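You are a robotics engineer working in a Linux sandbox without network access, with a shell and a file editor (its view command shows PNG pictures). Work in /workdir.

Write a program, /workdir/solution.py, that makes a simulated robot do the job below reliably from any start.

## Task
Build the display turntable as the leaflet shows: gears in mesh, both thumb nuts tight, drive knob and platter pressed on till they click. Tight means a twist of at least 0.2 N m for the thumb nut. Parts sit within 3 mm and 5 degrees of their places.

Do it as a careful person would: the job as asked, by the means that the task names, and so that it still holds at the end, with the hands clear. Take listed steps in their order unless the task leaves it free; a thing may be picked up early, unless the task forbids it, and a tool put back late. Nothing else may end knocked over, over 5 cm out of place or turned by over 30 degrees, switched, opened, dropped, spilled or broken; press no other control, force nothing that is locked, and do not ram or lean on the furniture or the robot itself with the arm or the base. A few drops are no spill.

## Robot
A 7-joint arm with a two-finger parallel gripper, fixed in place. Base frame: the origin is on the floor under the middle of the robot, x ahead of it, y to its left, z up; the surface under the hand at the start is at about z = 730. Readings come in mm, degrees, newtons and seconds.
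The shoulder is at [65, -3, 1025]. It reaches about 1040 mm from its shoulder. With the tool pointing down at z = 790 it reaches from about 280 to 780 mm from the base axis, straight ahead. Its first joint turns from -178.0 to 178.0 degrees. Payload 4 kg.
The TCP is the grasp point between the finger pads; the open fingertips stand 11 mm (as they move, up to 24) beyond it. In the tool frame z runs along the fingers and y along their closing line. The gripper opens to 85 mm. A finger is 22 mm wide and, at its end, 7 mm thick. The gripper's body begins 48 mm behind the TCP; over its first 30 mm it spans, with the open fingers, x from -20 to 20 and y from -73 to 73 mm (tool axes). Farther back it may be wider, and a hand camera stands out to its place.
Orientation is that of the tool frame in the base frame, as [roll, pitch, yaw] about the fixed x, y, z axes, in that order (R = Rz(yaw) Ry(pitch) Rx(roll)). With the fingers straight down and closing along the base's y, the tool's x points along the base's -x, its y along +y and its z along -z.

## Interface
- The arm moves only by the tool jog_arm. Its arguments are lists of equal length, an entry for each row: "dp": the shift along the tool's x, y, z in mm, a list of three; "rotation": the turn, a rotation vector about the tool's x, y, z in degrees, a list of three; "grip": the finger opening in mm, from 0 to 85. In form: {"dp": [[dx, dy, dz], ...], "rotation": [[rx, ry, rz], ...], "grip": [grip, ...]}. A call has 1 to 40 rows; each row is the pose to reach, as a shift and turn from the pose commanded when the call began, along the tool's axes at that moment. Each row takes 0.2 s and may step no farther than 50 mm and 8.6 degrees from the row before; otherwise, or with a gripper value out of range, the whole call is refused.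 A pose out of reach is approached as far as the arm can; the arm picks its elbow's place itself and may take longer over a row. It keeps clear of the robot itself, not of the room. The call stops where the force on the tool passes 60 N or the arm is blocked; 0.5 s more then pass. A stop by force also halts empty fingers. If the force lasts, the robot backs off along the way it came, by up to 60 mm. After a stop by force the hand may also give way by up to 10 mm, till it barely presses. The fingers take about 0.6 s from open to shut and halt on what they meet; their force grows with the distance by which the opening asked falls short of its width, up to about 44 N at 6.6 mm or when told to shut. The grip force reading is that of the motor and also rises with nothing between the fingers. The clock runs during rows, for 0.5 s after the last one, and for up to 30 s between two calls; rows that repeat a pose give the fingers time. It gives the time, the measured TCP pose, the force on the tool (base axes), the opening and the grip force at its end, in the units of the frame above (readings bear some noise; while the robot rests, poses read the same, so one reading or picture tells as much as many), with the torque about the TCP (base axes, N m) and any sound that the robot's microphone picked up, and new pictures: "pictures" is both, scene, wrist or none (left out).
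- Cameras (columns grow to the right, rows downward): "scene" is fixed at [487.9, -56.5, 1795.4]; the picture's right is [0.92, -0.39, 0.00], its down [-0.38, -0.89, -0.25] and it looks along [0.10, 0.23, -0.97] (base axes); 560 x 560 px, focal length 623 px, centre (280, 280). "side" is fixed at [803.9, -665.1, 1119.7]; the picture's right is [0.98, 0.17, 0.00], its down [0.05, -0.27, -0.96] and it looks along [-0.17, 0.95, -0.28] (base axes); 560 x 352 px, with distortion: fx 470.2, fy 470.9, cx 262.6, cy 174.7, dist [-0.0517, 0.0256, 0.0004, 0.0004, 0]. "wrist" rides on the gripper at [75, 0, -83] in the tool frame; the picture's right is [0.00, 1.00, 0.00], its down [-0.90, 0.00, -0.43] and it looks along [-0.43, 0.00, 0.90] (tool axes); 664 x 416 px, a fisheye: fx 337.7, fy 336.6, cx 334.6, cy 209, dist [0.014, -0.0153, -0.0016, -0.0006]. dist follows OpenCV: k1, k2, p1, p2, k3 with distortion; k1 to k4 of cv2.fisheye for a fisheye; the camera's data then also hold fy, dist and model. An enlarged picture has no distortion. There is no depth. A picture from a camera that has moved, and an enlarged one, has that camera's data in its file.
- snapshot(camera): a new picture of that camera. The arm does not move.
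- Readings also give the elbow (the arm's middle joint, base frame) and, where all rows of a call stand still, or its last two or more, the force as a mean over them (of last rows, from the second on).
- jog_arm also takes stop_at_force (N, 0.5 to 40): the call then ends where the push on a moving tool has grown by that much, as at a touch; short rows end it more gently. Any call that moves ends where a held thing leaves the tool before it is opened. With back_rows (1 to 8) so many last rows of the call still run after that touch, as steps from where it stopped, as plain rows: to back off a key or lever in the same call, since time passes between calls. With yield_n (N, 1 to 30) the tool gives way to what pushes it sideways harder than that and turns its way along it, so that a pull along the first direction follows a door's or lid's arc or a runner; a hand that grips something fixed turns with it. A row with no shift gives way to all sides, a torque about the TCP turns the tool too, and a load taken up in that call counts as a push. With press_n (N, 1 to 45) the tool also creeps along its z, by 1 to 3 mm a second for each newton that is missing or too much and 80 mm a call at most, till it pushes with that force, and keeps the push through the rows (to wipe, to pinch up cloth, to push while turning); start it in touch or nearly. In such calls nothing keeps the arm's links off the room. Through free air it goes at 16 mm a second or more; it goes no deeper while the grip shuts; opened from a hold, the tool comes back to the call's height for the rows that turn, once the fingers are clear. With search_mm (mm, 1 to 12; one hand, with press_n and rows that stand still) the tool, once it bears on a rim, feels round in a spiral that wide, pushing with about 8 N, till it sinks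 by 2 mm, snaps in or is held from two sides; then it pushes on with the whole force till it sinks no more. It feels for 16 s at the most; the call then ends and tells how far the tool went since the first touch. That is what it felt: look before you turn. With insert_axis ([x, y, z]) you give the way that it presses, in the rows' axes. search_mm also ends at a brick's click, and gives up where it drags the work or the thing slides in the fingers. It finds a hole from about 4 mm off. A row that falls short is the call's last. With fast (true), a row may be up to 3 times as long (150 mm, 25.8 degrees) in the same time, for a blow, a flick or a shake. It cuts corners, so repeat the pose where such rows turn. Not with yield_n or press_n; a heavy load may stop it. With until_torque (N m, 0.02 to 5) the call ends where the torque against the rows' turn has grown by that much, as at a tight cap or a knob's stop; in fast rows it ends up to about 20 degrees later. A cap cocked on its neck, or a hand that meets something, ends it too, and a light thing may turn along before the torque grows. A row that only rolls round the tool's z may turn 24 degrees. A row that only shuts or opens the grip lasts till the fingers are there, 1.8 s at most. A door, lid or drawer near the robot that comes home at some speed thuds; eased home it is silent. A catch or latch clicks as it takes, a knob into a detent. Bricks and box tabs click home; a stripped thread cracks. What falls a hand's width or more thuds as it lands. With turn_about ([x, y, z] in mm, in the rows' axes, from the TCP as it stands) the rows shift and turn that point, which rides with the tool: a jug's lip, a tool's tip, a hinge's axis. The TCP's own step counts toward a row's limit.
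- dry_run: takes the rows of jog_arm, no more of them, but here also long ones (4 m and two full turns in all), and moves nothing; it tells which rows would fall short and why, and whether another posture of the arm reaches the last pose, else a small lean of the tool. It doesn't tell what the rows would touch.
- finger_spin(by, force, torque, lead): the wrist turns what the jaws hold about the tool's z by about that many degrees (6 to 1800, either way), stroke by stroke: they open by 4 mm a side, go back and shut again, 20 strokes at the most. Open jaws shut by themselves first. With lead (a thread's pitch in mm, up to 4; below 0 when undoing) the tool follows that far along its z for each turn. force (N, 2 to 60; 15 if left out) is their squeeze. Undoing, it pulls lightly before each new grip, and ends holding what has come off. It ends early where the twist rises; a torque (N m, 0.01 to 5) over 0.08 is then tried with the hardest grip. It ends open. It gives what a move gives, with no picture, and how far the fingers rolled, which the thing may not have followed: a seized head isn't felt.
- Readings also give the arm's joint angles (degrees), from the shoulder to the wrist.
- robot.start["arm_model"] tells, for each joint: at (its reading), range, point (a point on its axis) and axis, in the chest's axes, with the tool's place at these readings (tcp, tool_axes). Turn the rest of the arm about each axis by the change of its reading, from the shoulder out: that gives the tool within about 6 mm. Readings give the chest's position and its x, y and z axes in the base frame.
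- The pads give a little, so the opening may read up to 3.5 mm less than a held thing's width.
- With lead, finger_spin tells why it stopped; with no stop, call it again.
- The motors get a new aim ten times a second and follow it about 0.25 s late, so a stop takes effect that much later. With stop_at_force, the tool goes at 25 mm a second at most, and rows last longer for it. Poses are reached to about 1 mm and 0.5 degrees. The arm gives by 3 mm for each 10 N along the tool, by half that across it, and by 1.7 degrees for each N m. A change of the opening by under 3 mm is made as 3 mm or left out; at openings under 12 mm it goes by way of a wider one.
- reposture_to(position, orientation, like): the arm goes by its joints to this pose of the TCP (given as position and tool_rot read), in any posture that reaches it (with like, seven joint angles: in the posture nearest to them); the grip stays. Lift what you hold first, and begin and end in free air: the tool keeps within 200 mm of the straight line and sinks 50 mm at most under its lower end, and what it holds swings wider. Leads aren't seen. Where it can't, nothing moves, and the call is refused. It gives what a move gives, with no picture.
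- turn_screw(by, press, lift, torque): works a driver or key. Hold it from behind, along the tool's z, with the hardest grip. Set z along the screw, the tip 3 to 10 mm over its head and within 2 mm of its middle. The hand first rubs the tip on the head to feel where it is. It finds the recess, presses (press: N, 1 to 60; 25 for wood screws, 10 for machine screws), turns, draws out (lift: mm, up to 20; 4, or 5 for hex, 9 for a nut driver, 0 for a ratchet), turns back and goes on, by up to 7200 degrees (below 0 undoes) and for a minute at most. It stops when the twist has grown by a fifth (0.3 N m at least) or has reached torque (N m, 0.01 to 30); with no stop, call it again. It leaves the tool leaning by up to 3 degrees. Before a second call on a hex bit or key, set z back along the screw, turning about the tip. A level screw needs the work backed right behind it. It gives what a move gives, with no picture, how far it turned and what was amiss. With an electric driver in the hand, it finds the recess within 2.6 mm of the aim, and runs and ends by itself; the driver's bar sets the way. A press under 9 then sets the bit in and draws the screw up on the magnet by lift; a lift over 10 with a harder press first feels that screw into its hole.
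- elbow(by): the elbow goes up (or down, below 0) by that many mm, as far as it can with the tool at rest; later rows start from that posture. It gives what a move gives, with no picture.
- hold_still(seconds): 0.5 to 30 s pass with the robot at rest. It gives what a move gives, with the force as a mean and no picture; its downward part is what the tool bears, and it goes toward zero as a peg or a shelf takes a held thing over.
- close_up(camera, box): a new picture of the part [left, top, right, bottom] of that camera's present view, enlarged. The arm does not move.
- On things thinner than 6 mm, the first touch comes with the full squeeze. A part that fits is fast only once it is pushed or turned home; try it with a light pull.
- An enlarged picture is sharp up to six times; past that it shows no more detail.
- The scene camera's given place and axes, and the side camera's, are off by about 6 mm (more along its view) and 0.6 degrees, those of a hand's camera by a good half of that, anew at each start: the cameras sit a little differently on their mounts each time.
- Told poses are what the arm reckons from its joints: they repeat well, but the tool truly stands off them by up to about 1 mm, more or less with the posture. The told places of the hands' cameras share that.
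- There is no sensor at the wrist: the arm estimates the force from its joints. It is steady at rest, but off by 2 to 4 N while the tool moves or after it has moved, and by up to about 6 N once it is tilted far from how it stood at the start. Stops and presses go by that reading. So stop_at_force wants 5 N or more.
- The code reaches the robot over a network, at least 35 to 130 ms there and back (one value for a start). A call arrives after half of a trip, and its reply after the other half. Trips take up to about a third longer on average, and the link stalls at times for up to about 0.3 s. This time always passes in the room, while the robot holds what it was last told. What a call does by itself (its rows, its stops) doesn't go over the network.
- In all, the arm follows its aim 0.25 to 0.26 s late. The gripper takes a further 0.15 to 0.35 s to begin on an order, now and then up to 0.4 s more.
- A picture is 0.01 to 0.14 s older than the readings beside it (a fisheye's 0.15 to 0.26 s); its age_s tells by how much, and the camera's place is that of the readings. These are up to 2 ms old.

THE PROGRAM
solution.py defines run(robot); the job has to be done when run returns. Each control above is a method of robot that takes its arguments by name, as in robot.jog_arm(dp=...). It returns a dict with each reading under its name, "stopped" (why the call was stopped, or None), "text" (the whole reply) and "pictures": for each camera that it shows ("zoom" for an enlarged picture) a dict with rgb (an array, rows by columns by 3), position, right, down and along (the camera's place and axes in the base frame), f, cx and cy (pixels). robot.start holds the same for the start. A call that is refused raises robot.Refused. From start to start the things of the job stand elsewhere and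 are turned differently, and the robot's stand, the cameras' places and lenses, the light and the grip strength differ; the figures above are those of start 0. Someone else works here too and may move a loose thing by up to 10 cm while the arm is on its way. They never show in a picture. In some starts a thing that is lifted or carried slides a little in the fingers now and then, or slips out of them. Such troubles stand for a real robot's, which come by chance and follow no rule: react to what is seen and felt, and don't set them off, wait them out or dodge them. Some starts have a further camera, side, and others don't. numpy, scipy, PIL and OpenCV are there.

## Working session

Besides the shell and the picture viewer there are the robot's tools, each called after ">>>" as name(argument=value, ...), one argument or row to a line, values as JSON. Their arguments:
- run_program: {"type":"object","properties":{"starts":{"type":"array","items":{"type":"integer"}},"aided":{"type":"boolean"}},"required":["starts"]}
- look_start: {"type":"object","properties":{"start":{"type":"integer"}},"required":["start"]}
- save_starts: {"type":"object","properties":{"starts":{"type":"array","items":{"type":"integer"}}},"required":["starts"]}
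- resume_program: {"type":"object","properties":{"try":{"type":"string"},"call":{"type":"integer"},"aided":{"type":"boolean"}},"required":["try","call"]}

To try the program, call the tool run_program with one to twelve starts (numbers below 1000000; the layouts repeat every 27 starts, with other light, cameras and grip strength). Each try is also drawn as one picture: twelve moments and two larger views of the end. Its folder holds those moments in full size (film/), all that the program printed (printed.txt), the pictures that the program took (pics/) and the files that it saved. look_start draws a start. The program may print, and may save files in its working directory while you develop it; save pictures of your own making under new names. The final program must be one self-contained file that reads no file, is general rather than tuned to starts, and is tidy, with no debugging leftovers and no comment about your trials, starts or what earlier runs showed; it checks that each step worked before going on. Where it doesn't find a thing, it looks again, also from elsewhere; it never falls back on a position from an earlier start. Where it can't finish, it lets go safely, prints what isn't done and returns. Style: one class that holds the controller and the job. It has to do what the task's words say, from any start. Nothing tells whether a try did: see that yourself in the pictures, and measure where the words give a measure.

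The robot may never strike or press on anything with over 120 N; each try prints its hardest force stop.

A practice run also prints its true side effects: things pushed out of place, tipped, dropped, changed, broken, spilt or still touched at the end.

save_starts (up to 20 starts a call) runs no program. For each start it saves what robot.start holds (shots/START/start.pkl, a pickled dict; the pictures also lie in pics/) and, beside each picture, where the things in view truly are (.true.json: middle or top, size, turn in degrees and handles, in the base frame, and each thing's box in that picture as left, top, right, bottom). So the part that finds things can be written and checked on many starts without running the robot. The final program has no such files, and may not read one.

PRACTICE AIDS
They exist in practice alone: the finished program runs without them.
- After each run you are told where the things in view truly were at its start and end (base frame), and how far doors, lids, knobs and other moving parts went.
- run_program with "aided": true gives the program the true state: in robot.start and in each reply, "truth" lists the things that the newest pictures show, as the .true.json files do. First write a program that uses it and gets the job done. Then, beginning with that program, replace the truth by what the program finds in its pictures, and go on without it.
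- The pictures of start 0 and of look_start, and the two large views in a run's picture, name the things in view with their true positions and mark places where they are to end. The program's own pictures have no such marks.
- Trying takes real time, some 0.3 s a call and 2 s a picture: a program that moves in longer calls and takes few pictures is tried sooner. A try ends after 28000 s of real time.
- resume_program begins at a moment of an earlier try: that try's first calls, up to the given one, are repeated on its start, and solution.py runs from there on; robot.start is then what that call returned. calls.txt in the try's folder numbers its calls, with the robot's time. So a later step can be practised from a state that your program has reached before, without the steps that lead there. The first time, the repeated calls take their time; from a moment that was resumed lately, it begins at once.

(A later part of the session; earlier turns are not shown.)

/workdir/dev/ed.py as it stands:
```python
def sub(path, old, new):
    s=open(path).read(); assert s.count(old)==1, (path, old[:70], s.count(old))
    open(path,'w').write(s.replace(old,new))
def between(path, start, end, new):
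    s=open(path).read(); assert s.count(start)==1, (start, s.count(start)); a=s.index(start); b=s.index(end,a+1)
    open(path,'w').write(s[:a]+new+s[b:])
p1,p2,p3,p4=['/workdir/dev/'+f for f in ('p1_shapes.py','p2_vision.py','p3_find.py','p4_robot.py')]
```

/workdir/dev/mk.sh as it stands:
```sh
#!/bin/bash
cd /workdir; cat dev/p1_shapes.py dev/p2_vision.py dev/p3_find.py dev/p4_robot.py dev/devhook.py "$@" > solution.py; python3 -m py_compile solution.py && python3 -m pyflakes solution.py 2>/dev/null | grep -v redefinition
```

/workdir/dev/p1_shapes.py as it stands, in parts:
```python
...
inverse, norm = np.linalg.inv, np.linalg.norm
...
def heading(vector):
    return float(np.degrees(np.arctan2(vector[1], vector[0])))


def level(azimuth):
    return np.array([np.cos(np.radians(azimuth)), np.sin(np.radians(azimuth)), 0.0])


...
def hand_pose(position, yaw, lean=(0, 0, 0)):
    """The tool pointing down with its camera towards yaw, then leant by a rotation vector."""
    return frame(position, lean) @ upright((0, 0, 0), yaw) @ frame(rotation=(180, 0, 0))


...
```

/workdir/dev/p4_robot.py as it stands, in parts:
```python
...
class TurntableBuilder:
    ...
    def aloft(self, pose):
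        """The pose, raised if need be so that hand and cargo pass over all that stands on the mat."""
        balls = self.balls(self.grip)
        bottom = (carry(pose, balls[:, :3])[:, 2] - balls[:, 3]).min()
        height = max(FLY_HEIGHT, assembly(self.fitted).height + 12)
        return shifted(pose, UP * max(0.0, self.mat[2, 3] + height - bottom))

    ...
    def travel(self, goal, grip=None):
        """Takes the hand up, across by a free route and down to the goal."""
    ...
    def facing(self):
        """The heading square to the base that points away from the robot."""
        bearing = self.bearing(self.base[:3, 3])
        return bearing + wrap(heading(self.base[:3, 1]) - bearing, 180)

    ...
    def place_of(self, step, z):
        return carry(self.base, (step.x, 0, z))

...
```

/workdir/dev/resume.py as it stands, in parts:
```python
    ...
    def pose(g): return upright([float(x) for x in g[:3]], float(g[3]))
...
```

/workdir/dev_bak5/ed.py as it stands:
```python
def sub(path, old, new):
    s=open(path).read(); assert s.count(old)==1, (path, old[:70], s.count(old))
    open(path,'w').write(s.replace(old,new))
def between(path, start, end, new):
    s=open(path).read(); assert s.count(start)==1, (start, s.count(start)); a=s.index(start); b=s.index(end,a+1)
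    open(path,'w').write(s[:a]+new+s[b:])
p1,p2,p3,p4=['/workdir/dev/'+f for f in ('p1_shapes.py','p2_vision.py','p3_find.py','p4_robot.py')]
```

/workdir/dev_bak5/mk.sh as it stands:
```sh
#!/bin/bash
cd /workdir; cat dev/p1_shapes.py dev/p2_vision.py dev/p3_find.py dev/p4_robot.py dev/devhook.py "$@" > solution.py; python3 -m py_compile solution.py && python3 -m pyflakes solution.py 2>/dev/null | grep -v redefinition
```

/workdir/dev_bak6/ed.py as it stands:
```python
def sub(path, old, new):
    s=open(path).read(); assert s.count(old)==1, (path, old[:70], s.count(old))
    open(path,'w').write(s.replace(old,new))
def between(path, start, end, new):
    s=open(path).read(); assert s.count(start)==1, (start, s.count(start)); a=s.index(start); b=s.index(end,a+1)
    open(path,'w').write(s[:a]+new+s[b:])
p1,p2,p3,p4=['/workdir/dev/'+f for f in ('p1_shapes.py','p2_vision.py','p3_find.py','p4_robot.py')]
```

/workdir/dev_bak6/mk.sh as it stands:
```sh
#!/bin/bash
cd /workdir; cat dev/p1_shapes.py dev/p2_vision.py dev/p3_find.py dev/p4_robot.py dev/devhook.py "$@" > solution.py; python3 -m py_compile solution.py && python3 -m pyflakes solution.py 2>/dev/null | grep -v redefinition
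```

```bash
cd /workdir; cat runs/040_start28/printed.txt; grep -n "" runs/040_start28/log.txt | tail -62 | cut -c1-200; sed -n 40,60p /tmp/inj.py
```

```text
39:  #26 jog_arm dp=19 grip=84.80 -> [730.5, 283.3, 895.0] F[-0.4, -0.7, 2.1] Tz0.29 w84.8 q[21, 51, -4, 59, 4, 50, -2] t155.7 
40:[27] candidate thumb nut <(737.33 295.12 732.39 | yaw -45.00 tip 0.00 0.00) sup 0.91 n 113> 0.91
41:[28] part thumb nut <(736.25 294.77 732.22 | yaw -45.08 tip 4.32 0.30) sup 1.00 n 94> 1.00 1.00
42:  #29 jog_arm dp=4 grip=84.80 -> [730.2, 283.0, 896.3] F[-1.9, -0.5, 1.2] Tz0.2 w84.8 q[21, 51, -4, 59, 4, 51, -3] t158.3 
43:[31] glance 1 <(713.56 384.62 723.03 | yaw 62.39 tip 26.61 26.30) sup 0.00 n 0> [724.0, 395.0, 740.0] 40.77 0.33
44:[32] glance 1 <(797.25 425.18 768.70 | yaw -50.43 tip 46.18 23.34) sup 0.22 n 116> [815.0, 434.0, 778.0] 64.57 0.88
45:[33] glance 1 <(649.16 218.22 770.19 | yaw 125.45 tip 43.80 27.67) sup 0.72 n 76> [632.0, 208.0, 761.0] 115.27 0.90
46:[34] glance 1 <(707.90 379.12 713.94 | yaw 67.30 tip 26.35 3.05) sup 0.00 n 0> [718.0, 380.0, 733.0] 27.58 0.33
47:[35] glance 1 <(649.05 218.16 770.00 | yaw 112.86 tip 43.69 27.77) sup 0.71 n 76> [632.0, 207.0, 761.0] 115.37 0.88
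48:  #36 jog_arm dp=14 grip=84.80 -> [623.2, 158.8, 855.7] F[-0.6, 0.7, 0.6] Tz0.28 w84.8 q[-2, 47, -25, 76, 11, 55, 59] t196.5 
49:[37] glance 2 <(639.52 212.03 756.32 | yaw 122.77 tip 45.93 25.93) sup 0.43 n 193> [622.0, 202.0, 748.0] 113.01 0.62
50:  #38 jog_arm dp=4 grip=84.80 -> [623.3, 157.9, 855.7] F[-0.2, 1.3, 0.7] Tz0.08 w84.8 q[-3, 48, -25, 76, 11, 55, 60] t207.0 
51:[39] glance 2 <(639.68 211.78 756.46 | yaw 112.58 tip 45.20 27.30) sup 0.39 n 195> [622.0, 201.0, 748.0] 112.84 0.65
52:  #40 jog_arm dp=13 grip=84.80 -> [594.9, 201.3, 912.4] F[-1.4, 0.7, 0.5] Tz0.16 w84.8 q[18, 42, -6, 70, 4, 69, -2] t219.9 
53:[41] candidate white gear <(315.95 224.22 731.79 | yaw -45.00 tip -1.38 -1.38) sup 0.28 n 195> 0.15
54:[42] part white gear <(324.44 229.67 731.78 | yaw -45.00 tip -1.84 -1.84) sup 0.29 n 183> 0.83 0.18
55:[43] glance 1 <(524.48 425.68 764.59 | yaw -55.12 tip -37.52 17.34) sup 0.48 n 113> [510.0, 432.0, 780.0] 46.17 1.00
56:[44] glance 1 <(567.77 490.90 775.31 | yaw -41.36 tip 36.78 42.11) sup 0.54 n 114> [554.0, 475.0, 771.0] 102.62 0.55
57:[45] glance 1 <(565.98 471.53 818.21 | yaw -93.73 tip 47.40 12.44) sup 0.47 n 148> [548.0, 467.0, 807.0] 121.21 0.55
58:[46] glance 1 <(583.25 383.68 828.39 | yaw 140.12 tip 3.59 -45.90) sup 0.51 n 199> [585.0, 366.0, 841.0] 53.48 0.47
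59:[47] glance 1 <(538.69 411.06 781.43 | yaw -72.30 tip -42.26 19.90) sup 0.44 n 151> [522.0, 419.0, 794.0] 54.62 1.00
60:[48] glance 1 <(568.38 469.35 820.82 | yaw 116.99 tip 45.65 27.97) sup 0.51 n 148> [551.0, 459.0, 813.0] 110.88 0.57
61:  #49 jog_arm dp=17 grip=84.80 -> [564.9, 425.5, 865.0] F[-1.6, 1.6, 1.9] Tz0.07 w84.8 q[25, 57, -28, 54, 15, 69, 59] t277.0 
62:[50] glance 2 <(553.05 470.55 764.28 | yaw -47.13 tip -43.19 -35.34) sup 0.43 n 284> [536.0, 457.0, 769.0] 76.92 0.60
63:  #51 jog_arm dp=5 grip=84.80 -> [561.9, 409.5, 908.1] F[-1.3, 1.1, 1.4] Tz0.15 w84.8 q[24, 53, -28, 55, 14, 71, 59] t291.2 
64:[52] glance 2 <(547.89 447.24 760.33 | yaw 94.18 tip -37.41 27.41) sup 0.51 n 346> [534.0, 458.0, 773.0] 54.03 0.65
65:  #53 jog_arm dp=23 grip=84.80 -> [484.8, 471.3, 868.4] F[-0.7, 0.5, 1.3] Tz0.25 w84.8 q[57, 50, 9, 63, 2, 63, -68] t308.5 
66:[54] glance 3 <(512.14 483.25 740.04 | yaw -102.66 tip 28.34 -43.98) sup 0.55 n 352> [523.0, 466.0, 749.0] 65.95 0.52
67:  #55 jog_arm dp=14 grip=84.80 -> [487.4, 430.6, 843.8] F[-0.2, 0.6, 0.8] Tz0.09 w84.8 q[39, 45, -11, 80, 11, 46, -8] t324.5 
68:[56] glance 4 <(508.22 490.33 753.43 | yaw -101.18 tip 29.14 -43.03) sup 0.55 n 369> [519.0, 474.0, 763.0] 65.10 0.68
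69:  #57 jog_arm dp=6 grip=84.80 -> [517.6, 408.5, 912.6] F[-2.1, 0.3, 0.3] Tz0.17 w84.8 q[37, 48, -11, 58, 9, 74, -5] t339.1 
70:[59] glance 1 <(509.11 439.99 758.34 | yaw -46.89 tip -10.41 -11.22) sup 0.89 n 195> [505.0, 436.0, 780.0] 15.49 1.00
71:[60] glance 1 <(522.15 482.41 783.11 | yaw 133.48 tip -41.42 -39.27) sup 0.56 n 114> [538.0, 497.0, 781.0] 95.01 0.60
72:[61] glance 1 <(537.91 466.81 770.21 | yaw 135.28 tip -40.31 -40.70) sup 0.63 n 114> [553.0, 482.0, 770.0] 91.29 0.48
73:[62] glance 1 <(578.39 500.12 791.48 | yaw 134.26 tip 39.70 39.64) sup 0.48 n 151> [563.0, 485.0, 787.0] 101.74 0.47
74:[63] glance 1 <(528.73 492.85 776.20 | yaw -45.66 tip -41.18 -39.68) sup 0.60 n 136> [545.0, 508.0, 775.0] 93.62 0.40
75:[64] glance 1 <(549.53 512.64 814.61 | yaw 100.28 tip -40.20 33.57) sup 0.39 n 114> [534.0, 526.0, 824.0] 66.08 0.62
76:  #65 jog_arm dp=14 grip=84.80 -> [517.4, 386.7, 874.9] F[-1.6, 0.4, 1.8] Tz0.29 w84.8 q[20, 49, -30, 71, 16, 60, 56] t398.3 
77:[66] glance 2 <(509.29 439.88 758.87 | yaw -45.51 tip -10.39 -11.29) sup 0.92 n 396> [505.0, 436.0, 780.0] 15.53 1.00
78:[66] plan white gear (509.29 439.88 758.87 | yaw -45.51 tip -10.39 -11.29) (503.11 433.17 791.71 | yaw 44.15 tip -10.39 -11.29) 0.00 17.66 34
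79:  #67 jog_arm dp=14 grip=34.00 -> [501.0, 430.4, 876.7] F[-0.9, -0.7, 1.8] Tz0.16 w34.0 q[38, 40, -10, 83, 8, 41, -5] t414.7 
80:[68] part white gear <(509.16 439.65 758.37 | yaw -45.52 tip -10.35 -11.21) sup 0.87 n 198> 1.00 0.99
81:  #70 jog_arm dp=3 grip=34.00 -> [503.2, 432.6, 823.2] F[-2.0, -0.7, 0.6] Tz0.16 w34.0 q[39, 45, -8, 85, 9, 35, -6] t418.7 
82:  #71 jog_arm dp=10 grip=34.00 stop_at_force=9 -> [503.1, 433.1, 791.3] F[-1.4, 0.0, 2.7] Tz0.12 w34.0 q[39, 48, -8, 86, 9, 31, -7] t421.3 
83:  #72 jog_arm dp=3 grip=0.00 -> [503.0, 433.1, 791.4] F[-1.2, -0.1, 3.2] Tz0.14 w17.6 q[39, 48, -8, 86, 9, 31, -7] t422.8 
84:  #73 jog_arm dp=8 grip=0.00 stop_at_force=9 -> [501.4, 430.6, 876.3] F[-1.0, -0.5, -0.1] Tz0.17 w17.6 q[38, 41, -9, 83, 8, 42, -6] t427.2 
85:[74] held white gear <(507.14 437.66 843.01 | yaw -49.06 tip -9.85 -11.73) sup 0.85 n 142> (-0.13 -0.63 34.51 | yaw 93.81 tip 0.02 -0.84) (-0.11 -0.03 34.23 | yaw 93.81 tip 0.02 -0.12)
86:  #75 jog_arm dp=7 grip=0.00 -> [468.9, 401.4, 845.5] F[-0.6, 0.6, 0.3] Tz0.19 w17.6 q[41, 46, -8, 75, 8, 59, -7] t429.4 
87:[76] held white gear <(468.64 401.15 810.97 | yaw -50.41 tip -0.20 0.03) sup 0.79 n 142> (-0.42 -0.60 34.52 | yaw 93.81 tip 0.02 -0.84) (-0.13 -0.63 34.51 | yaw 93.81 tip 0.02 -0.84)
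88:[77] base <(528.79 418.33 732.31 | yaw 133.42 tip 0.00 0.00) sup 0.97 n 250>
89:  #78 jog_arm dp=3 grip=0.00 -> [509.2, 440.1, 835.9] F[-1.2, 1.2, 1.8] Tz0.26 w17.6 q[42, 55, -7, 59, 8, 67, -6] t431.0 
90:  #79 jog_arm dp=7 grip=0.00 -> [509.5, 439.9, 802.0] F[-0.3, 1.3, 1.9] Tz0.19 w17.6 q[42, 57, -7, 61, 8, 63, -6] t433.0 
91:[80] held white gear <(509.16 439.43 767.53 | yaw -50.41 tip -0.05 0.17) sup 0.82 n 142> (-0.51 -0.49 34.47 | yaw 93.81 tip 0.02 -0.84) (-0.42 -0.60 34.52 | yaw 93.81 tip 0.02 -0.84)
92:[80] hover (28.82 -0.24 35.22 | yaw 176.17 tip 0.16 -0.08)
93:  #81 jog_arm dp=3 grip=0.00 -> [509.5, 439.9, 802.1] F[-0.2, 1.3, 1.9] Tz0.18 w17.6 q[42, 57, -7, 61, 8, 63, -6] t434.3 
94:  #82 jog_arm dp=19 grip=0.00 stop_at_force=9 -> [508.9, 439.8, 780.5] F[-2.2, -0.8, 5.8] Tz0.13 w17.6 q[42, 58, -7, 62, 8, 60, -6] t438.6 
95:[82] down (29.16 0.20 13.71 | yaw 176.17 tip 0.16 0.02)
96:  #83 jog_arm dp=2 grip=0.00 -> [508.9, 439.8, 780.5] F[-1.3, 0.1, 3.4] Tz0.16 w17.6 q[42, 58, -7, 62, 8, 60, -6] t439.6 
97:  #84 jog_arm dp=3 grip=27.00 -> [509.0, 440.0, 779.6] F[-0.4, 2.0, 0.4] Tz0.18 w26.8 q[42, 58, -7, 62, 8, 60, -6] t441.1 
98:  #85 jog_arm dp=4 grip=27.00 -> [509.2, 439.6, 834.0] F[-1.9, 1.9, 0.5] Tz0.04 w26.8 q[42, 55, -7, 60, 8, 66, -6] t442.5 
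99:  #86 jog_arm dp=5 grip=27.00 -> [476.9, 408.7, 834.0] F[-0.8, 0.5, 1.1] Tz0.22 w26.8 q[40, 49, -8, 72, 7, 60, -6] t444.0 
100:[87] part white gear <(508.99 439.44 746.37 | yaw 133.42 tip 0.00 0.00) sup 0.84 n 200> 1.00 1.00
def carry_out(self, step):
    try:
        _carry_out(self, step)
    except LookupError as trouble:
        print('HELPED', trouble); self.note('TROUBLE HELPED', trouble)
        self.stand_aside(-40); self.robot.snapshot(camera='scene'); self.truth_note(step.kind)
        body = SHAPES[step.kind]
        known = [middle_of(body, t.pose) for t in self.loose] + [self.place_of(s, s.seat + SHAPES[s.kind].height / 2) for s in self.fitted]
        c = np.array(max((t['centre'] for t in self.robot.truth if t['name'] == step.kind), key=lambda c: min(norm(k - c) for k in known)))
        views, pose = [], upright(c - UP * body.height / 2)
        for turn in (0, 60, -60):
            if self.go_and_face(c, 190, self.bearing(c) + turn):
                pose, like = self.glance(body, views, shifted(pose, c - middle_of(body, pose)))
        self.loose.append(SimpleNamespace(kind=step.kind, pose=pose))
        _carry_out(self, step)
TurntableBuilder.carry_out = carry_out
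```

```bash
cd /workdir; cat > dev/final.sh <<'E'
#!/bin/bash
cd /workdir; cat dev/p1_shapes.py dev/p2_vision.py dev/p3_find.py dev/p4_robot.py | grep -v '^ *self\.note(' > ${1:-solution.py}; python3 -m py_compile ${1:-solution.py} && python3 -m pyflakes ${1:-solution.py}; awk 'length>120 {print FILENAME": "FNR": "length}' ${1:-solution.py}; wc -l ${1:-solution.py}
E
chmod +x dev/final.sh; dev/final.sh /tmp/final.py; awk 'length>120' /tmp/final.py; dev/mk.sh; tail -3 solution.py
```

```text
/tmp/final.py: 1412: 123
/tmp/final.py: 1546: 124
/tmp/final.py: 1552: 122
1651 /tmp/final.py
            for yaw in heading(self.mat[:3, 0]) + np.array([0, 180]) if body.lines else bearing + np.arange(-150, 151, 30):
        self.loose = [thing for thing in self.loose if thing.kind != step.kind or norm((thing.pose[:3, 3] - place)[:2]) > 9]
                    self.travel(self.aloft(hand_pose(self.place_of(step, 70) - level(self.facing()) * 45, self.facing())))
TurntableBuilder.note = _note
def run(robot):
    TurntableBuilder(_Spy(robot)).build()
python3.13: No module named pyflakes
```

```bash
cd /workdir/dev; python3 - <<'E'
from ed import *
sub(p4,"""            for yaw in heading(self.mat[:3, 0]) + np.array([0, 180]) if body.lines else bearing + np.arange(-150, 151, 30):
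""","""            yaws = heading(self.mat[:3, 0]) + np.array([0, 180]) if body.lines else bearing + np.arange(-150, 151, 30)
            for yaw in yaws:
""")
sub(p4,"""        self.loose = [thing for thing in self.loose if thing.kind != step.kind or norm((thing.pose[:3, 3] - place)[:2]) > 9]
""","""        self.loose = [thing for thing in self.loose
                      if thing.kind != step.kind or norm((thing.pose[:3, 3] - place)[:2]) > 9]
        beside = hand_pose(self.place_of(step, 70) - level(self.facing()) * 45, self.facing())
""")
sub(p4,"""self.travel(self.aloft(hand_pose(self.place_of(step, 70) - level(self.facing()) * 45, self.facing())))""","""self.travel(self.aloft(beside))""")
E
cd ..; sed -i 's/ && python3 -m pyflakes ${1:-solution.py}//' dev/final.sh; dev/final.sh /tmp/final.py; dev/mk.sh; cp -r dev dev_bak7
```

```text
1654 /tmp/final.py
```

>>> run_program(
  starts=[47,48,49,50,51,52,53,1084,1112,1090,64,65],
)

```text
start 47: the program ran to its end; ended at 410 s after 226 calls; force stops 0; side effects: none; picture: runs/041_start47/film.png
truly, at the start (base frame, mm): turntable base middle [674.0, 346.0, 760.0], turned -44.0 degrees; red gear middle [531.0, 350.0, 754.0], turned -45.0 degrees; yellow gear middle [364.0, 494.0, 742.0], turned -165.0 degrees; white gear middle [447.0, 464.0, 754.0], turned -133.0 degrees; bridge bar middle [666.0, 181.0, 736.0], turned -33.0 degrees; spacer middle [574.0, 313.0, 743.0], turned 12.0 degrees; spacer middle [528.0, 286.0, 743.0], turned -131.0 degrees; model mount middle [926.0, 254.0, 765.0], turned -130.0 degrees; thumb nut middle [758.0, 10.0, 738.0], turned 82.0 degrees; thumb nut middle [590.0, 157.0, 738.0], turned 30.0 degrees; drive knob middle [895.0, 120.0, 742.0],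 turned -117.0 degrees; platter middle [826.0, 195.0, 743.0], turned -39.0 degrees
truly, at the end (base frame, mm): turntable base middle [674.0, 346.0, 760.0], turned -44.0 degrees; red gear middle [633.0, 385.0, 768.0], turned 45.0 degrees; yellow gear middle [659.0, 361.0, 756.0], turned -97.0 degrees; white gear middle [695.0, 326.0, 768.0], turned -136.0 degrees; bridge bar middle [666.0, 181.0, 736.0], turned -33.0 degrees; spacer middle [571.0, 316.0, 743.0], turned 10.0 degrees; spacer middle [600.0, 417.0, 755.0], turned -159.0 degrees; model mount middle [926.0, 254.0, 765.0], turned -130.0 degrees; thumb nut middle [758.0, 10.0, 738.0], turned 82.0 degrees; thumb nut middle [590.0, 157.0, 738.0], turned 30.0 degrees; drive knob middle [895.0, 120.0, 742.0], turned -117.0 degrees; platter middle [826.0, 195.0, 743.0], turned -39.0 degrees; leaflet middle [735.0, 520.0, 865.0], turned -46.0 degrees
the place of the spacer is out of reach; trying again
the place of the spacer is out of reach; trying again
the place of the spacer is out of reach; trying again
the place of the spacer is out of reach; trying again
the place of the spacer is out of reach; trying again
the place of the spacer is out of reach; trying again
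the place of the spacer is out of reach; trying again
Stopped: giving up on the spacer.
Not done: spacer, bridge bar, thumb nut, thumb nut, drive knob, platter, model mount

start 48: the program ran to its end; ended at 1137 s after 416 calls; force stops 0; side effects: none; picture: runs/041_start48/film.png
truly, at the start (base frame, mm): turntable base middle [573.0, 411.0, 760.0], turned -40.0 degrees; red gear middle [399.0, 633.0, 754.0], turned -45.0 degrees; yellow gear middle [250.0, 518.0, 742.0], turned 52.0 degrees; white gear middle [352.0, 541.0, 754.0], turned -9.0 degrees; bridge bar middle [519.0, 302.0, 736.0], turned -47.0 degrees; spacer middle [465.0, 646.0, 743.0], turned -92.0 degrees; spacer middle [346.0, 440.0, 743.0], turned -144.0 degrees; model mount middle [853.0, 324.0, 765.0], turned -166.0 degrees; thumb nut middle [448.0, 303.0, 738.0], turned -115.0 degrees; thumb nut middle [630.0, 184.0, 738.0], turned 135.0 degrees; drive knob middle [602.0, 131.0, 742.0], turned 144.0 degrees; platter middle [756.0, 145.0, 743.0], turned -157.0 degrees
truly, at the end (base frame, mm): turntable base middle [574.0, 411.0, 760.0], turned -40.0 degrees; red gear middle [530.0, 447.0, 768.0], turned -57.0 degrees; yellow gear middle [557.0, 425.0, 756.0], turned 30.0 degrees; white gear middle [596.0, 392.0, 768.0], turned -20.0 degrees; bridge bar middle [574.0, 411.0, 771.0], turned -40.0 degrees; spacer middle [652.0, 345.0, 755.0], turned -30.0 degrees; spacer middle [495.0, 477.0, 755.0], turned 163.0 degrees; model mount middle [595.0, 392.0, 817.0], turned 147.0 degrees; thumb nut middle [495.0, 477.0, 782.0], turned -133.0 degrees; thumb nut middle [652.0, 344.0, 782.0], turned 137.0 degrees; drive knob middle [530.0, 447.0, 788.0],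 turned 136.0 degrees; platter middle [596.0, 392.0, 789.0], turned -117.0 degrees; leaflet middle [694.0, 535.0, 865.0], turned -44.0 degrees
the red gear has slipped out of the fingers; trying again
the fingers have not closed on the thumb nut; trying again
The turntable is built.

start 49: the program ran to its end; ended at 917 s after 332 calls; force stops 0; side effects: none; picture: runs/041_start49/film.png
truly, at the start (base frame, mm): turntable base middle [589.0, -196.0, 760.0], turned -136.0 degrees; red gear middle [683.0, -45.0, 754.0], turned -86.0 degrees; yellow gear middle [591.0, 44.0, 742.0], turned -170.0 degrees; white gear middle [696.0, 81.0, 754.0], turned 162.0 degrees; bridge bar middle [478.0, -115.0, 736.0], turned -123.0 degrees; spacer middle [790.0, -36.0, 743.0], turned -8.0 degrees; spacer middle [746.0, -13.0, 743.0], turned 81.0 degrees; model mount middle [459.0, -538.0, 764.0], turned 119.0 degrees; thumb nut middle [345.0, -320.0, 738.0], turned -12.0 degrees; thumb nut middle [504.0, -477.0, 738.0], turned 162.0 degrees; drive knob middle [293.0, -275.0, 742.0], turned -143.0 degrees; platter middle [442.0, -357.0, 743.0], turned -135.0 degrees; leaflet middle [718.0, -326.0, 865.0], turned -137.0 degrees
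truly, at the end (base frame, mm): turntable base middle [589.0, -196.0, 760.0], turned -136.0 degrees; red gear middle [630.0, -157.0, 768.0], turned 143.0 degrees; yellow gear middle [605.0, -181.0, 756.0], turned 71.0 degrees; white gear middle [568.0, -216.0, 768.0], turned 108.0 degrees; bridge bar middle [589.0, -196.0, 771.0], turned -136.0 degrees; spacer middle [515.0, -268.0, 755.0], turned -52.0 degrees; spacer middle [663.0, -125.0, 755.0], turned -12.0 degrees; model mount middle [569.0, -216.0, 817.0], turned 126.0 degrees; thumb nut middle [664.0, -125.0, 782.0], turned -36.0 degrees; thumb nut middle [515.0, -268.0, 782.0], turned 18.0 degrees; drive knob middle [630.0, -157.0, 788.0], turned 175.0 degrees; platter middle [568.0, -216.0, 789.0], turned -138.0 degrees; leaflet middle [718.0, -326.0, 865.0], turned -137.0 degrees
The turntable is built.

start 50: the program ran to its end; ended at 1597 s after 484 calls; force stops 0; side effects: none; picture: runs/041_start50/film.png
truly, at the start (base frame, mm): turntable base middle [620.0, 279.0, 760.0], turned -41.0 degrees; red gear middle [336.0, 489.0, 754.0], turned 45.0 degrees; yellow gear middle [488.0, 613.0, 742.0], turned 115.0 degrees; white gear middle [350.0, 396.0, 754.0], turned 51.0 degrees; bridge bar middle [545.0, 219.0, 736.0], turned -45.0 degrees; spacer middle [416.0, 429.0, 743.0], turned -98.0 degrees; spacer middle [470.0, 463.0, 743.0], turned -91.0 degrees; model mount middle [890.0, 190.0, 765.0], turned 171.0 degrees; thumb nut middle [443.0, 344.0, 738.0], turned 106.0 degrees; thumb nut middle [705.0, 88.0, 738.0], turned 89.0 degrees; drive knob middle [697.0, -5.0, 742.0], turned 158.0 degrees; platter middle [782.0, 150.0, 743.0], turned -37.0 degrees
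truly, at the end (base frame, mm): turntable base middle [620.0, 279.0, 760.0], turned -41.0 degrees; red gear middle [577.0, 317.0, 768.0], turned -53.0 degrees; yellow gear middle [604.0, 293.0, 756.0], turned -178.0 degrees; white gear middle [642.0, 260.0, 768.0], turned 41.0 degrees; bridge bar middle [619.0, 279.0, 771.0], turned -41.0 degrees; spacer middle [542.0, 347.0, 755.0], turned -146.0 degrees; spacer middle [697.0, 211.0, 755.0], turned -91.0 degrees; model mount middle [642.0, 259.0, 817.0], turned -166.0 degrees; thumb nut middle [542.0, 347.0, 782.0], turned 151.0 degrees; thumb nut middle [697.0, 211.0, 782.0], turned 105.0 degrees; drive knob middle [577.0, 317.0, 788.0], turned 162.0 degrees; platter middle [642.0, 260.0, 789.0], turned -7.0 degrees; leaflet middle [738.0, 448.0, 865.0], turned -45.0 degrees
the thumb nut has slipped out of the fingers; trying again
The turntable is built.

start 51: the program ran to its end; ended at 1037 s after 379 calls; force stops 0; side effects: none; picture: runs/041_start51/film.png
truly, at the start (base frame, mm): turntable base middle [569.0, 301.0, 760.0], turned -49.0 degrees; red gear middle [372.0, 520.0, 754.0], turned 90.0 degrees; yellow gear middle [403.0, 393.0, 742.0], turned 16.0 degrees; white gear middle [282.0, 358.0, 754.0], turned -39.0 degrees; bridge bar middle [472.0, 210.0, 736.0], turned -41.0 degrees; spacer middle [322.0, 309.0, 743.0], turned -17.0 degrees; spacer middle [429.0, 161.0, 743.0], turned 154.0 degrees; model mount middle [934.0, 244.0, 765.0], turned -171.0 degrees; thumb nut middle [727.0, 191.0, 738.0], turned 11.0 degrees; thumb nut middle [852.0, 72.0, 738.0], turned -76.0 degrees; drive knob middle [703.0, -53.0, 742.0], turned 100.0 degrees; platter middle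 [652.0, 77.0, 743.0], turned -58.0 degrees; yellow lead middle [191.0, 552.0, 732.0]; yellow plug middle [292.0, 625.0, 736.0], turned -45.0 degrees; yellow plug middle [264.0, 653.0, 736.0], turned -45.0 degrees; blue lead middle [117.0, 626.0, 732.0]
truly, at the end (base frame, mm): turntable base middle [569.0, 301.0, 760.0], turned -49.0 degrees; red gear middle [531.0, 344.0, 768.0], turned -6.0 degrees; yellow gear middle [555.0, 317.0, 756.0], turned 43.0 degrees; white gear middle [588.0, 279.0, 768.0], turned -55.0 degrees; bridge bar middle [569.0, 301.0, 771.0], turned -49.0 degrees; spacer middle [637.0, 223.0, 755.0], turned -26.0 degrees; spacer middle [501.0, 378.0, 755.0], turned 127.0 degrees; model mount middle [588.0, 279.0, 817.0], turned -115.0 degrees; thumb nut middle [501.0, 378.0, 782.0], turned 26.0 degrees; thumb nut middle [637.0, 224.0, 782.0], turned -49.0 degrees; drive knob middle [531.0, 344.0, 788.0], turned 101.0 degrees; platter middle [588.0, 279.0, 789.0], turned -24.0 degrees; leaflet middle [701.0, 413.0, 865.0], turned -46.0 degrees
The turntable is built.

start 52: the program ran to its end; ended at 1102 s after 398 calls; force stops 0; side effects: none; picture: runs/041_start52/film.png
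truly, at the start (base frame, mm): turntable base middle [567.0, 304.0, 760.0], turned -41.0 degrees; red gear middle [408.0, 536.0, 754.0], turned -138.0 degrees; yellow gear middle [381.0, 360.0, 742.0], turned -62.0 degrees; white gear middle [288.0, 462.0, 754.0], turned 46.0 degrees; bridge bar middle [573.0, 144.0, 736.0], turned -50.0 degrees; spacer middle [578.0, 643.0, 743.0], turned 30.0 degrees; spacer middle [493.0, 480.0, 743.0], turned -119.0 degrees; model mount middle [842.0, 203.0, 765.0], turned 35.0 degrees; thumb nut middle [930.0, 232.0, 738.0], turned 168.0 degrees; thumb nut middle [444.0, 412.0, 738.0], turned 132.0 degrees; drive knob middle [733.0, 14.0, 742.0], turned -159.0 degrees; platter middle [747.0, 156.0, 743.0], turned -121.0 degrees
truly, at the end (base frame, mm): turntable base middle [567.0, 304.0, 760.0], turned -41.0 degrees; red gear middle [524.0, 341.0, 768.0], turned 134.0 degrees; yellow gear middle [551.0, 318.0, 756.0], turned -140.0 degrees; white gear middle [589.0, 285.0, 768.0], turned 34.0 degrees; bridge bar middle [568.0, 304.0, 771.0], turned -41.0 degrees; spacer middle [645.0, 236.0, 755.0], turned 7.0 degrees; spacer middle [490.0, 371.0, 755.0], turned 167.0 degrees; model mount middle [589.0, 285.0, 817.0], turned 55.0 degrees; thumb nut middle [645.0, 236.0, 782.0], turned 91.0 degrees; thumb nut middle [490.0, 371.0, 782.0], turned 45.0 degrees; drive knob middle [524.0, 341.0, 788.0], turned -157.0 degrees; platter middle [589.0, 285.0, 789.0], turned -76.0 degrees; leaflet middle [738.0, 448.0, 865.0], turned -45.0 degrees
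the spacer has slipped out of the fingers; trying again
the platter has slipped out of the fingers; trying again
The turntable is built.

start 53: the program ran to its end; ended at 900 s after 332 calls; force stops 0; side effects: none; picture: runs/041_start53/film.png
truly, at the start (base frame, mm): turntable base middle [541.0, 399.0, 760.0], turned -42.0 degrees; red gear middle [404.0, 256.0, 754.0], turned -5.0 degrees; yellow gear middle [378.0, 613.0, 742.0], turned -158.0 degrees; white gear middle [324.0, 448.0, 754.0], turned -67.0 degrees; bridge bar middle [456.0, 308.0, 736.0], turned -45.0 degrees; spacer middle [414.0, 414.0, 743.0], turned 104.0 degrees; spacer middle [366.0, 510.0, 743.0], turned 137.0 degrees; model mount middle [688.0, 299.0, 765.0], turned -158.0 degrees; thumb nut middle [669.0, 159.0, 738.0], turned 25.0 degrees; thumb nut middle [616.0, 101.0, 738.0], turned 51.0 degrees; drive knob middle [612.0, 211.0, 742.0], turned -88.0 degrees; platter middle [799.0, 203.0, 743.0], turned 102.0 degrees; leaflet middle [667.0, 519.0, 865.0], turned -45.0 degrees
truly, at the end (base frame, mm): turntable base middle [541.0, 399.0, 760.0], turned -42.0 degrees; red gear middle [498.0, 437.0, 768.0], turned 94.0 degrees; yellow gear middle [525.0, 414.0, 756.0], turned -178.0 degrees; white gear middle [562.0, 380.0, 768.0], turned -78.0 degrees; bridge bar middle [540.0, 399.0, 771.0], turned -42.0 degrees; spacer middle [464.0, 469.0, 755.0], turned 58.0 degrees; spacer middle [617.0, 330.0, 755.0], turned 123.0 degrees; model mount middle [562.0, 380.0, 817.0], turned -114.0 degrees; thumb nut middle [617.0, 330.0, 782.0], turned 34.0 degrees; thumb nut middle [464.0, 468.0, 782.0], turned 65.0 degrees; drive knob middle [498.0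, 437.0, 788.0], turned -105.0 degrees; platter middle [562.0, 380.0, 789.0], turned 134.0 degrees; leaflet middle [667.0, 519.0, 865.0], turned -45.0 degrees
The turntable is built.

start 1084: the program ran to its end; ended at 988 s after 360 calls; force stops 0; side effects: none; picture: runs/041_start1084/film.png
truly, at the start (base frame, mm): turntable base middle [516.0, 141.0, 760.0], turned -85.0 degrees; red gear middle [436.0, 382.0, 754.0], turned 170.0 degrees; yellow gear middle [377.0, 494.0, 741.0], turned -52.0 degrees; white gear middle [572.0, 405.0, 754.0], turned -67.0 degrees; bridge bar middle [384.0, 172.0, 736.0], turned 79.0 degrees; spacer middle [342.0, 401.0, 743.0], turned 50.0 degrees; spacer middle [486.0, 431.0, 743.0], turned -116.0 degrees; model mount middle [500.0, -167.0, 765.0], turned 159.0 degrees; thumb nut middle [617.0, -192.0, 738.0], turned 152.0 degrees; thumb nut middle [681.0, -142.0, 738.0], turned 156.0 degrees; drive knob middle [406.0, -81.0, 742.0], turned -129.0 degrees; platter middle [510.0, -73.0, 743.0], turned -87.0 degrees; leaflet middle [688.0, 111.0, 865.0], turned -91.0 degrees
truly, at the end (base frame, mm): turntable base middle [516.0, 140.0, 760.0], turned -85.0 degrees; red gear middle [511.0, 197.0, 768.0], turned -146.0 degrees; yellow gear middle [514.0, 162.0, 756.0], turned 174.0 degrees; white gear middle [518.0, 112.0, 768.0], turned -101.0 degrees; bridge bar middle [516.0, 140.0, 771.0], turned -85.0 degrees; spacer middle [507.0, 243.0, 755.0], turned -47.0 degrees; spacer middle [525.0, 38.0, 755.0], turned -167.0 degrees; model mount middle [519.0, 112.0, 817.0], turned -175.0 degrees; thumb nut middle [507.0, 243.0, 782.0], turned 149.0 degrees; thumb nut middle [525.0,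 38.0, 782.0], turned 58.0 degrees; drive knob middle [511.0, 197.0, 788.0], turned -156.0 degrees; platter middle [518.0, 112.0, 789.0], turned -73.0 degrees; leaflet middle [688.0, 111.0, 865.0], turned -91.0 degrees
the fingers have not closed on the spacer; trying again
The turntable is built.

start 1112: the program ran to its end; ended at 950 s after 347 calls; force stops 0; side effects: none; picture: runs/041_start1112/film.png
truly, at the start (base frame, mm): turntable base middle [522.0, 347.0, 760.0], turned -40.0 degrees; red gear middle [409.0, 575.0, 754.0], turned -14.0 degrees; yellow gear middle [296.0, 299.0, 742.0], turned 69.0 degrees; white gear middle [234.0, 423.0, 754.0], turned 162.0 degrees; bridge bar middle [445.0, 276.0, 736.0], turned -41.0 degrees; spacer middle [392.0, 460.0, 743.0], turned -150.0 degrees; spacer middle [343.0, 594.0, 743.0], turned 103.0 degrees; model mount middle [895.0, 285.0, 765.0], turned 57.0 degrees; thumb nut middle [594.0, 180.0, 738.0], turned -132.0 degrees; thumb nut middle [792.0, 81.0, 738.0], turned -41.0 degrees; drive knob middle [419.0, 199.0, 742.0], turned 44.0 degrees; platter middle [647.0, 70.0, 743.0], turned -50.0 degrees
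truly, at the end (base frame, mm): turntable base middle [522.0, 347.0, 760.0], turned -40.0 degrees; red gear middle [479.0, 384.0, 768.0], turned -98.0 degrees; yellow gear middle [506.0, 361.0, 756.0], turned 125.0 degrees; white gear middle [544.0, 328.0, 768.0], turned 143.0 degrees; bridge bar middle [522.0, 347.0, 771.0], turned -41.0 degrees; spacer middle [444.0, 414.0, 755.0], turned 161.0 degrees; spacer middle [601.0, 280.0, 755.0], turned 87.0 degrees; model mount middle [544.0, 329.0, 817.0], turned 111.0 degrees; thumb nut middle [444.0, 414.0, 782.0], turned -127.0 degrees; thumb nut middle [601.0, 280.0, 782.0], turned -23.0 degrees; drive knob middle [479.0, 384.0, 788.0], turned 21.0 degrees; platter middle [544.0, 328.0, 789.0], turned -7.0 degrees; leaflet middle [665.0, 449.0, 865.0], turned -46.0 degrees
The turntable is built.

start 1090: the program ran to its end; ended at 971 s after 346 calls; force stops 0; side effects: none; picture: runs/041_start1090/film.png
truly, at the start (base frame, mm): turntable base middle [540.0, 268.0, 760.0], turned 135.0 degrees; red gear middle [434.0, 621.0, 754.0], turned -60.0 degrees; yellow gear middle [391.0, 209.0, 742.0], turned -151.0 degrees; white gear middle [359.0, 390.0, 754.0], turned 73.0 degrees; bridge bar middle [492.0, 205.0, 736.0], turned -44.0 degrees; spacer middle [253.0, 313.0, 741.0], turned 171.0 degrees; spacer middle [375.0, 573.0, 743.0], turned -16.0 degrees; model mount middle [727.0, 17.0, 765.0], turned -40.0 degrees; thumb nut middle [642.0, -31.0, 738.0], turned 97.0 degrees; thumb nut middle [650.0, 89.0, 738.0], turned -81.0 degrees; drive knob middle [613.0, 34.0, 742.0], turned 72.0 degrees; platter middle [762.0, 129.0, 743.0], turned -48.0 degrees
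truly, at the end (base frame, mm): turntable base middle [540.0, 268.0, 760.0], turned 135.0 degrees; red gear middle [580.0, 228.0, 768.0], turned 170.0 degrees; yellow gear middle [555.0, 253.0, 756.0], turned 162.0 degrees; white gear middle [520.0, 289.0, 768.0], turned 65.0 degrees; bridge bar middle [541.0, 268.0, 771.0], turned 135.0 degrees; spacer middle [612.0, 195.0, 755.0], turned 113.0 degrees; spacer middle [468.0, 342.0, 755.0], turned 65.0 degrees; model mount middle [519.0, 289.0, 817.0], turned 3.0 degrees; thumb nut middle [613.0, 195.0, 782.0], turned 132.0 degrees; thumb nut middle [468.0, 341.0, 782.0], turned -18.0 degrees; drive knob middle [580.0, 228.0, 788.0], turned 68.0 degrees; platter middle [520.0, 289.0, 789.0], turned -14.0 degrees; leaflet middle [636.0, 420.0, 865.0], turned -46.0 degrees
the fingers have not closed on the thumb nut; trying again
The turntable is built.

start 64: the program ran to its end; ended at 1166 s after 406 calls; force stops 0; side effects: none; picture: runs/041_start64/film.png
truly, at the start (base frame, mm): turntable base middle [540.0, 268.0, 760.0], turned 135.0 degrees; red gear middle [434.0, 621.0, 754.0], turned -60.0 degrees; yellow gear middle [391.0, 209.0, 742.0], turned -151.0 degrees; white gear middle [359.0, 390.0, 754.0], turned 73.0 degrees; bridge bar middle [492.0, 205.0, 736.0], turned -44.0 degrees; spacer middle [253.0, 313.0, 741.0], turned 171.0 degrees; spacer middle [375.0, 573.0, 743.0], turned -16.0 degrees; model mount middle [727.0, 17.0, 765.0], turned -40.0 degrees; thumb nut middle [642.0, -31.0, 738.0], turned 97.0 degrees; thumb nut middle [650.0, 89.0, 738.0], turned -81.0 degrees; drive knob middle [613.0, 34.0, 742.0], turned 72.0 degrees; platter middle [762.0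, 129.0, 743.0], turned -48.0 degrees; yellow lead middle [191.0, 552.0, 732.0]; yellow plug middle [292.0, 625.0, 736.0], turned -45.0 degrees; yellow plug middle [264.0, 653.0, 736.0], turned -45.0 degrees; blue lead middle [117.0, 626.0, 732.0]
truly, at the end (base frame, mm): turntable base middle [540.0, 268.0, 760.0], turned 135.0 degrees; red gear middle [580.0, 228.0, 768.0], turned 177.0 degrees; yellow gear middle [555.0, 253.0, 756.0], turned 159.0 degrees; white gear middle [520.0, 289.0, 768.0], turned 64.0 degrees; bridge bar middle [540.0, 269.0, 771.0], turned 135.0 degrees; spacer middle [613.0, 195.0, 755.0], turned 112.0 degrees; spacer middle [468.0, 342.0, 755.0], turned 67.0 degrees; model mount middle [520.0, 289.0, 817.0], turned -113.0 degrees; thumb nut middle [612.0, 195.0, 782.0], turned 118.0 degrees; thumb nut middle [468.0, 342.0, 782.0], turned -71.0 degrees; drive knob middle [580.0, 228.0, 788.0], turned 68.0 degrees; platter middle [520.0, 289.0, 789.0], turned -14.0 degrees; leaflet middle [636.0, 420.0, 865.0], turned -46.0 degrees
the platter has slipped out of the fingers; trying again
the model mount has slipped out of the fingers; trying again
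the model mount has slipped out of the fingers; trying again
The turntable is built.

start 65: the program ran to its end; ended at 957 s after 346 calls; force stops 0; side effects: none; picture: runs/041_start65/film.png
truly, at the start (base frame, mm): turntable base middle [502.0, 348.0, 760.0], turned -49.0 degrees; red gear middle [327.0, 634.0, 754.0], turned -40.0 degrees; yellow gear middle [187.0, 437.0, 742.0], turned -11.0 degrees; white gear middle [289.0, 461.0, 754.0], turned 158.0 degrees; bridge bar middle [458.0, 224.0, 736.0], turned -40.0 degrees; spacer middle [359.0, 428.0, 743.0], turned -55.0 degrees; spacer middle [257.0, 556.0, 743.0], turned 109.0 degrees; model mount middle [816.0, 317.0, 765.0], turned 51.0 degrees; thumb nut middle [551.0, 96.0, 738.0], turned 79.0 degrees; thumb nut middle [617.0, 187.0, 738.0], turned -99.0 degrees; drive knob middle [881.0, 263.0, 742.0], turned -114.0 degrees; platter middle [737.0, 102.0, 743.0], turned 117.0 degrees; yellow lead middle [121.0, 623.0, 732.0]; yellow plug middle [221.0, 695.0, 736.0], turned -45.0 degrees; yellow plug middle [193.0, 724.0, 736.0], turned -45.0 degrees; blue lead middle [46.0, 697.0, 732.0]
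truly, at the end (base frame, mm): turntable base middle [502.0, 348.0, 760.0], turned -49.0 degrees; red gear middle [465.0, 391.0, 768.0], turned -134.0 degrees; yellow gear middle [488.0, 364.0, 756.0], turned 25.0 degrees; white gear middle [521.0, 326.0, 768.0], turned 134.0 degrees; bridge bar middle [502.0, 348.0, 771.0], turned -50.0 degrees; spacer middle [435.0, 427.0, 755.0], turned -64.0 degrees; spacer middle [569.0, 270.0, 755.0], turned 78.0 degrees; model mount middle [521.0, 326.0, 817.0], turned 30.0 degrees; thumb nut middle [435.0, 426.0, 782.0], turned 82.0 degrees; thumb nut middle [569.0, 270.0, 782.0], turned -97.0 degrees; drive knob middle [465.0, 391.0, 788.0], turned -122.0 degrees; platter middle [521.0, 326.0, 789.0], turned 149.0 degrees; leaflet middle [599.0, 505.0, 865.0], turned -42.0 degrees
The turntable is built.
```

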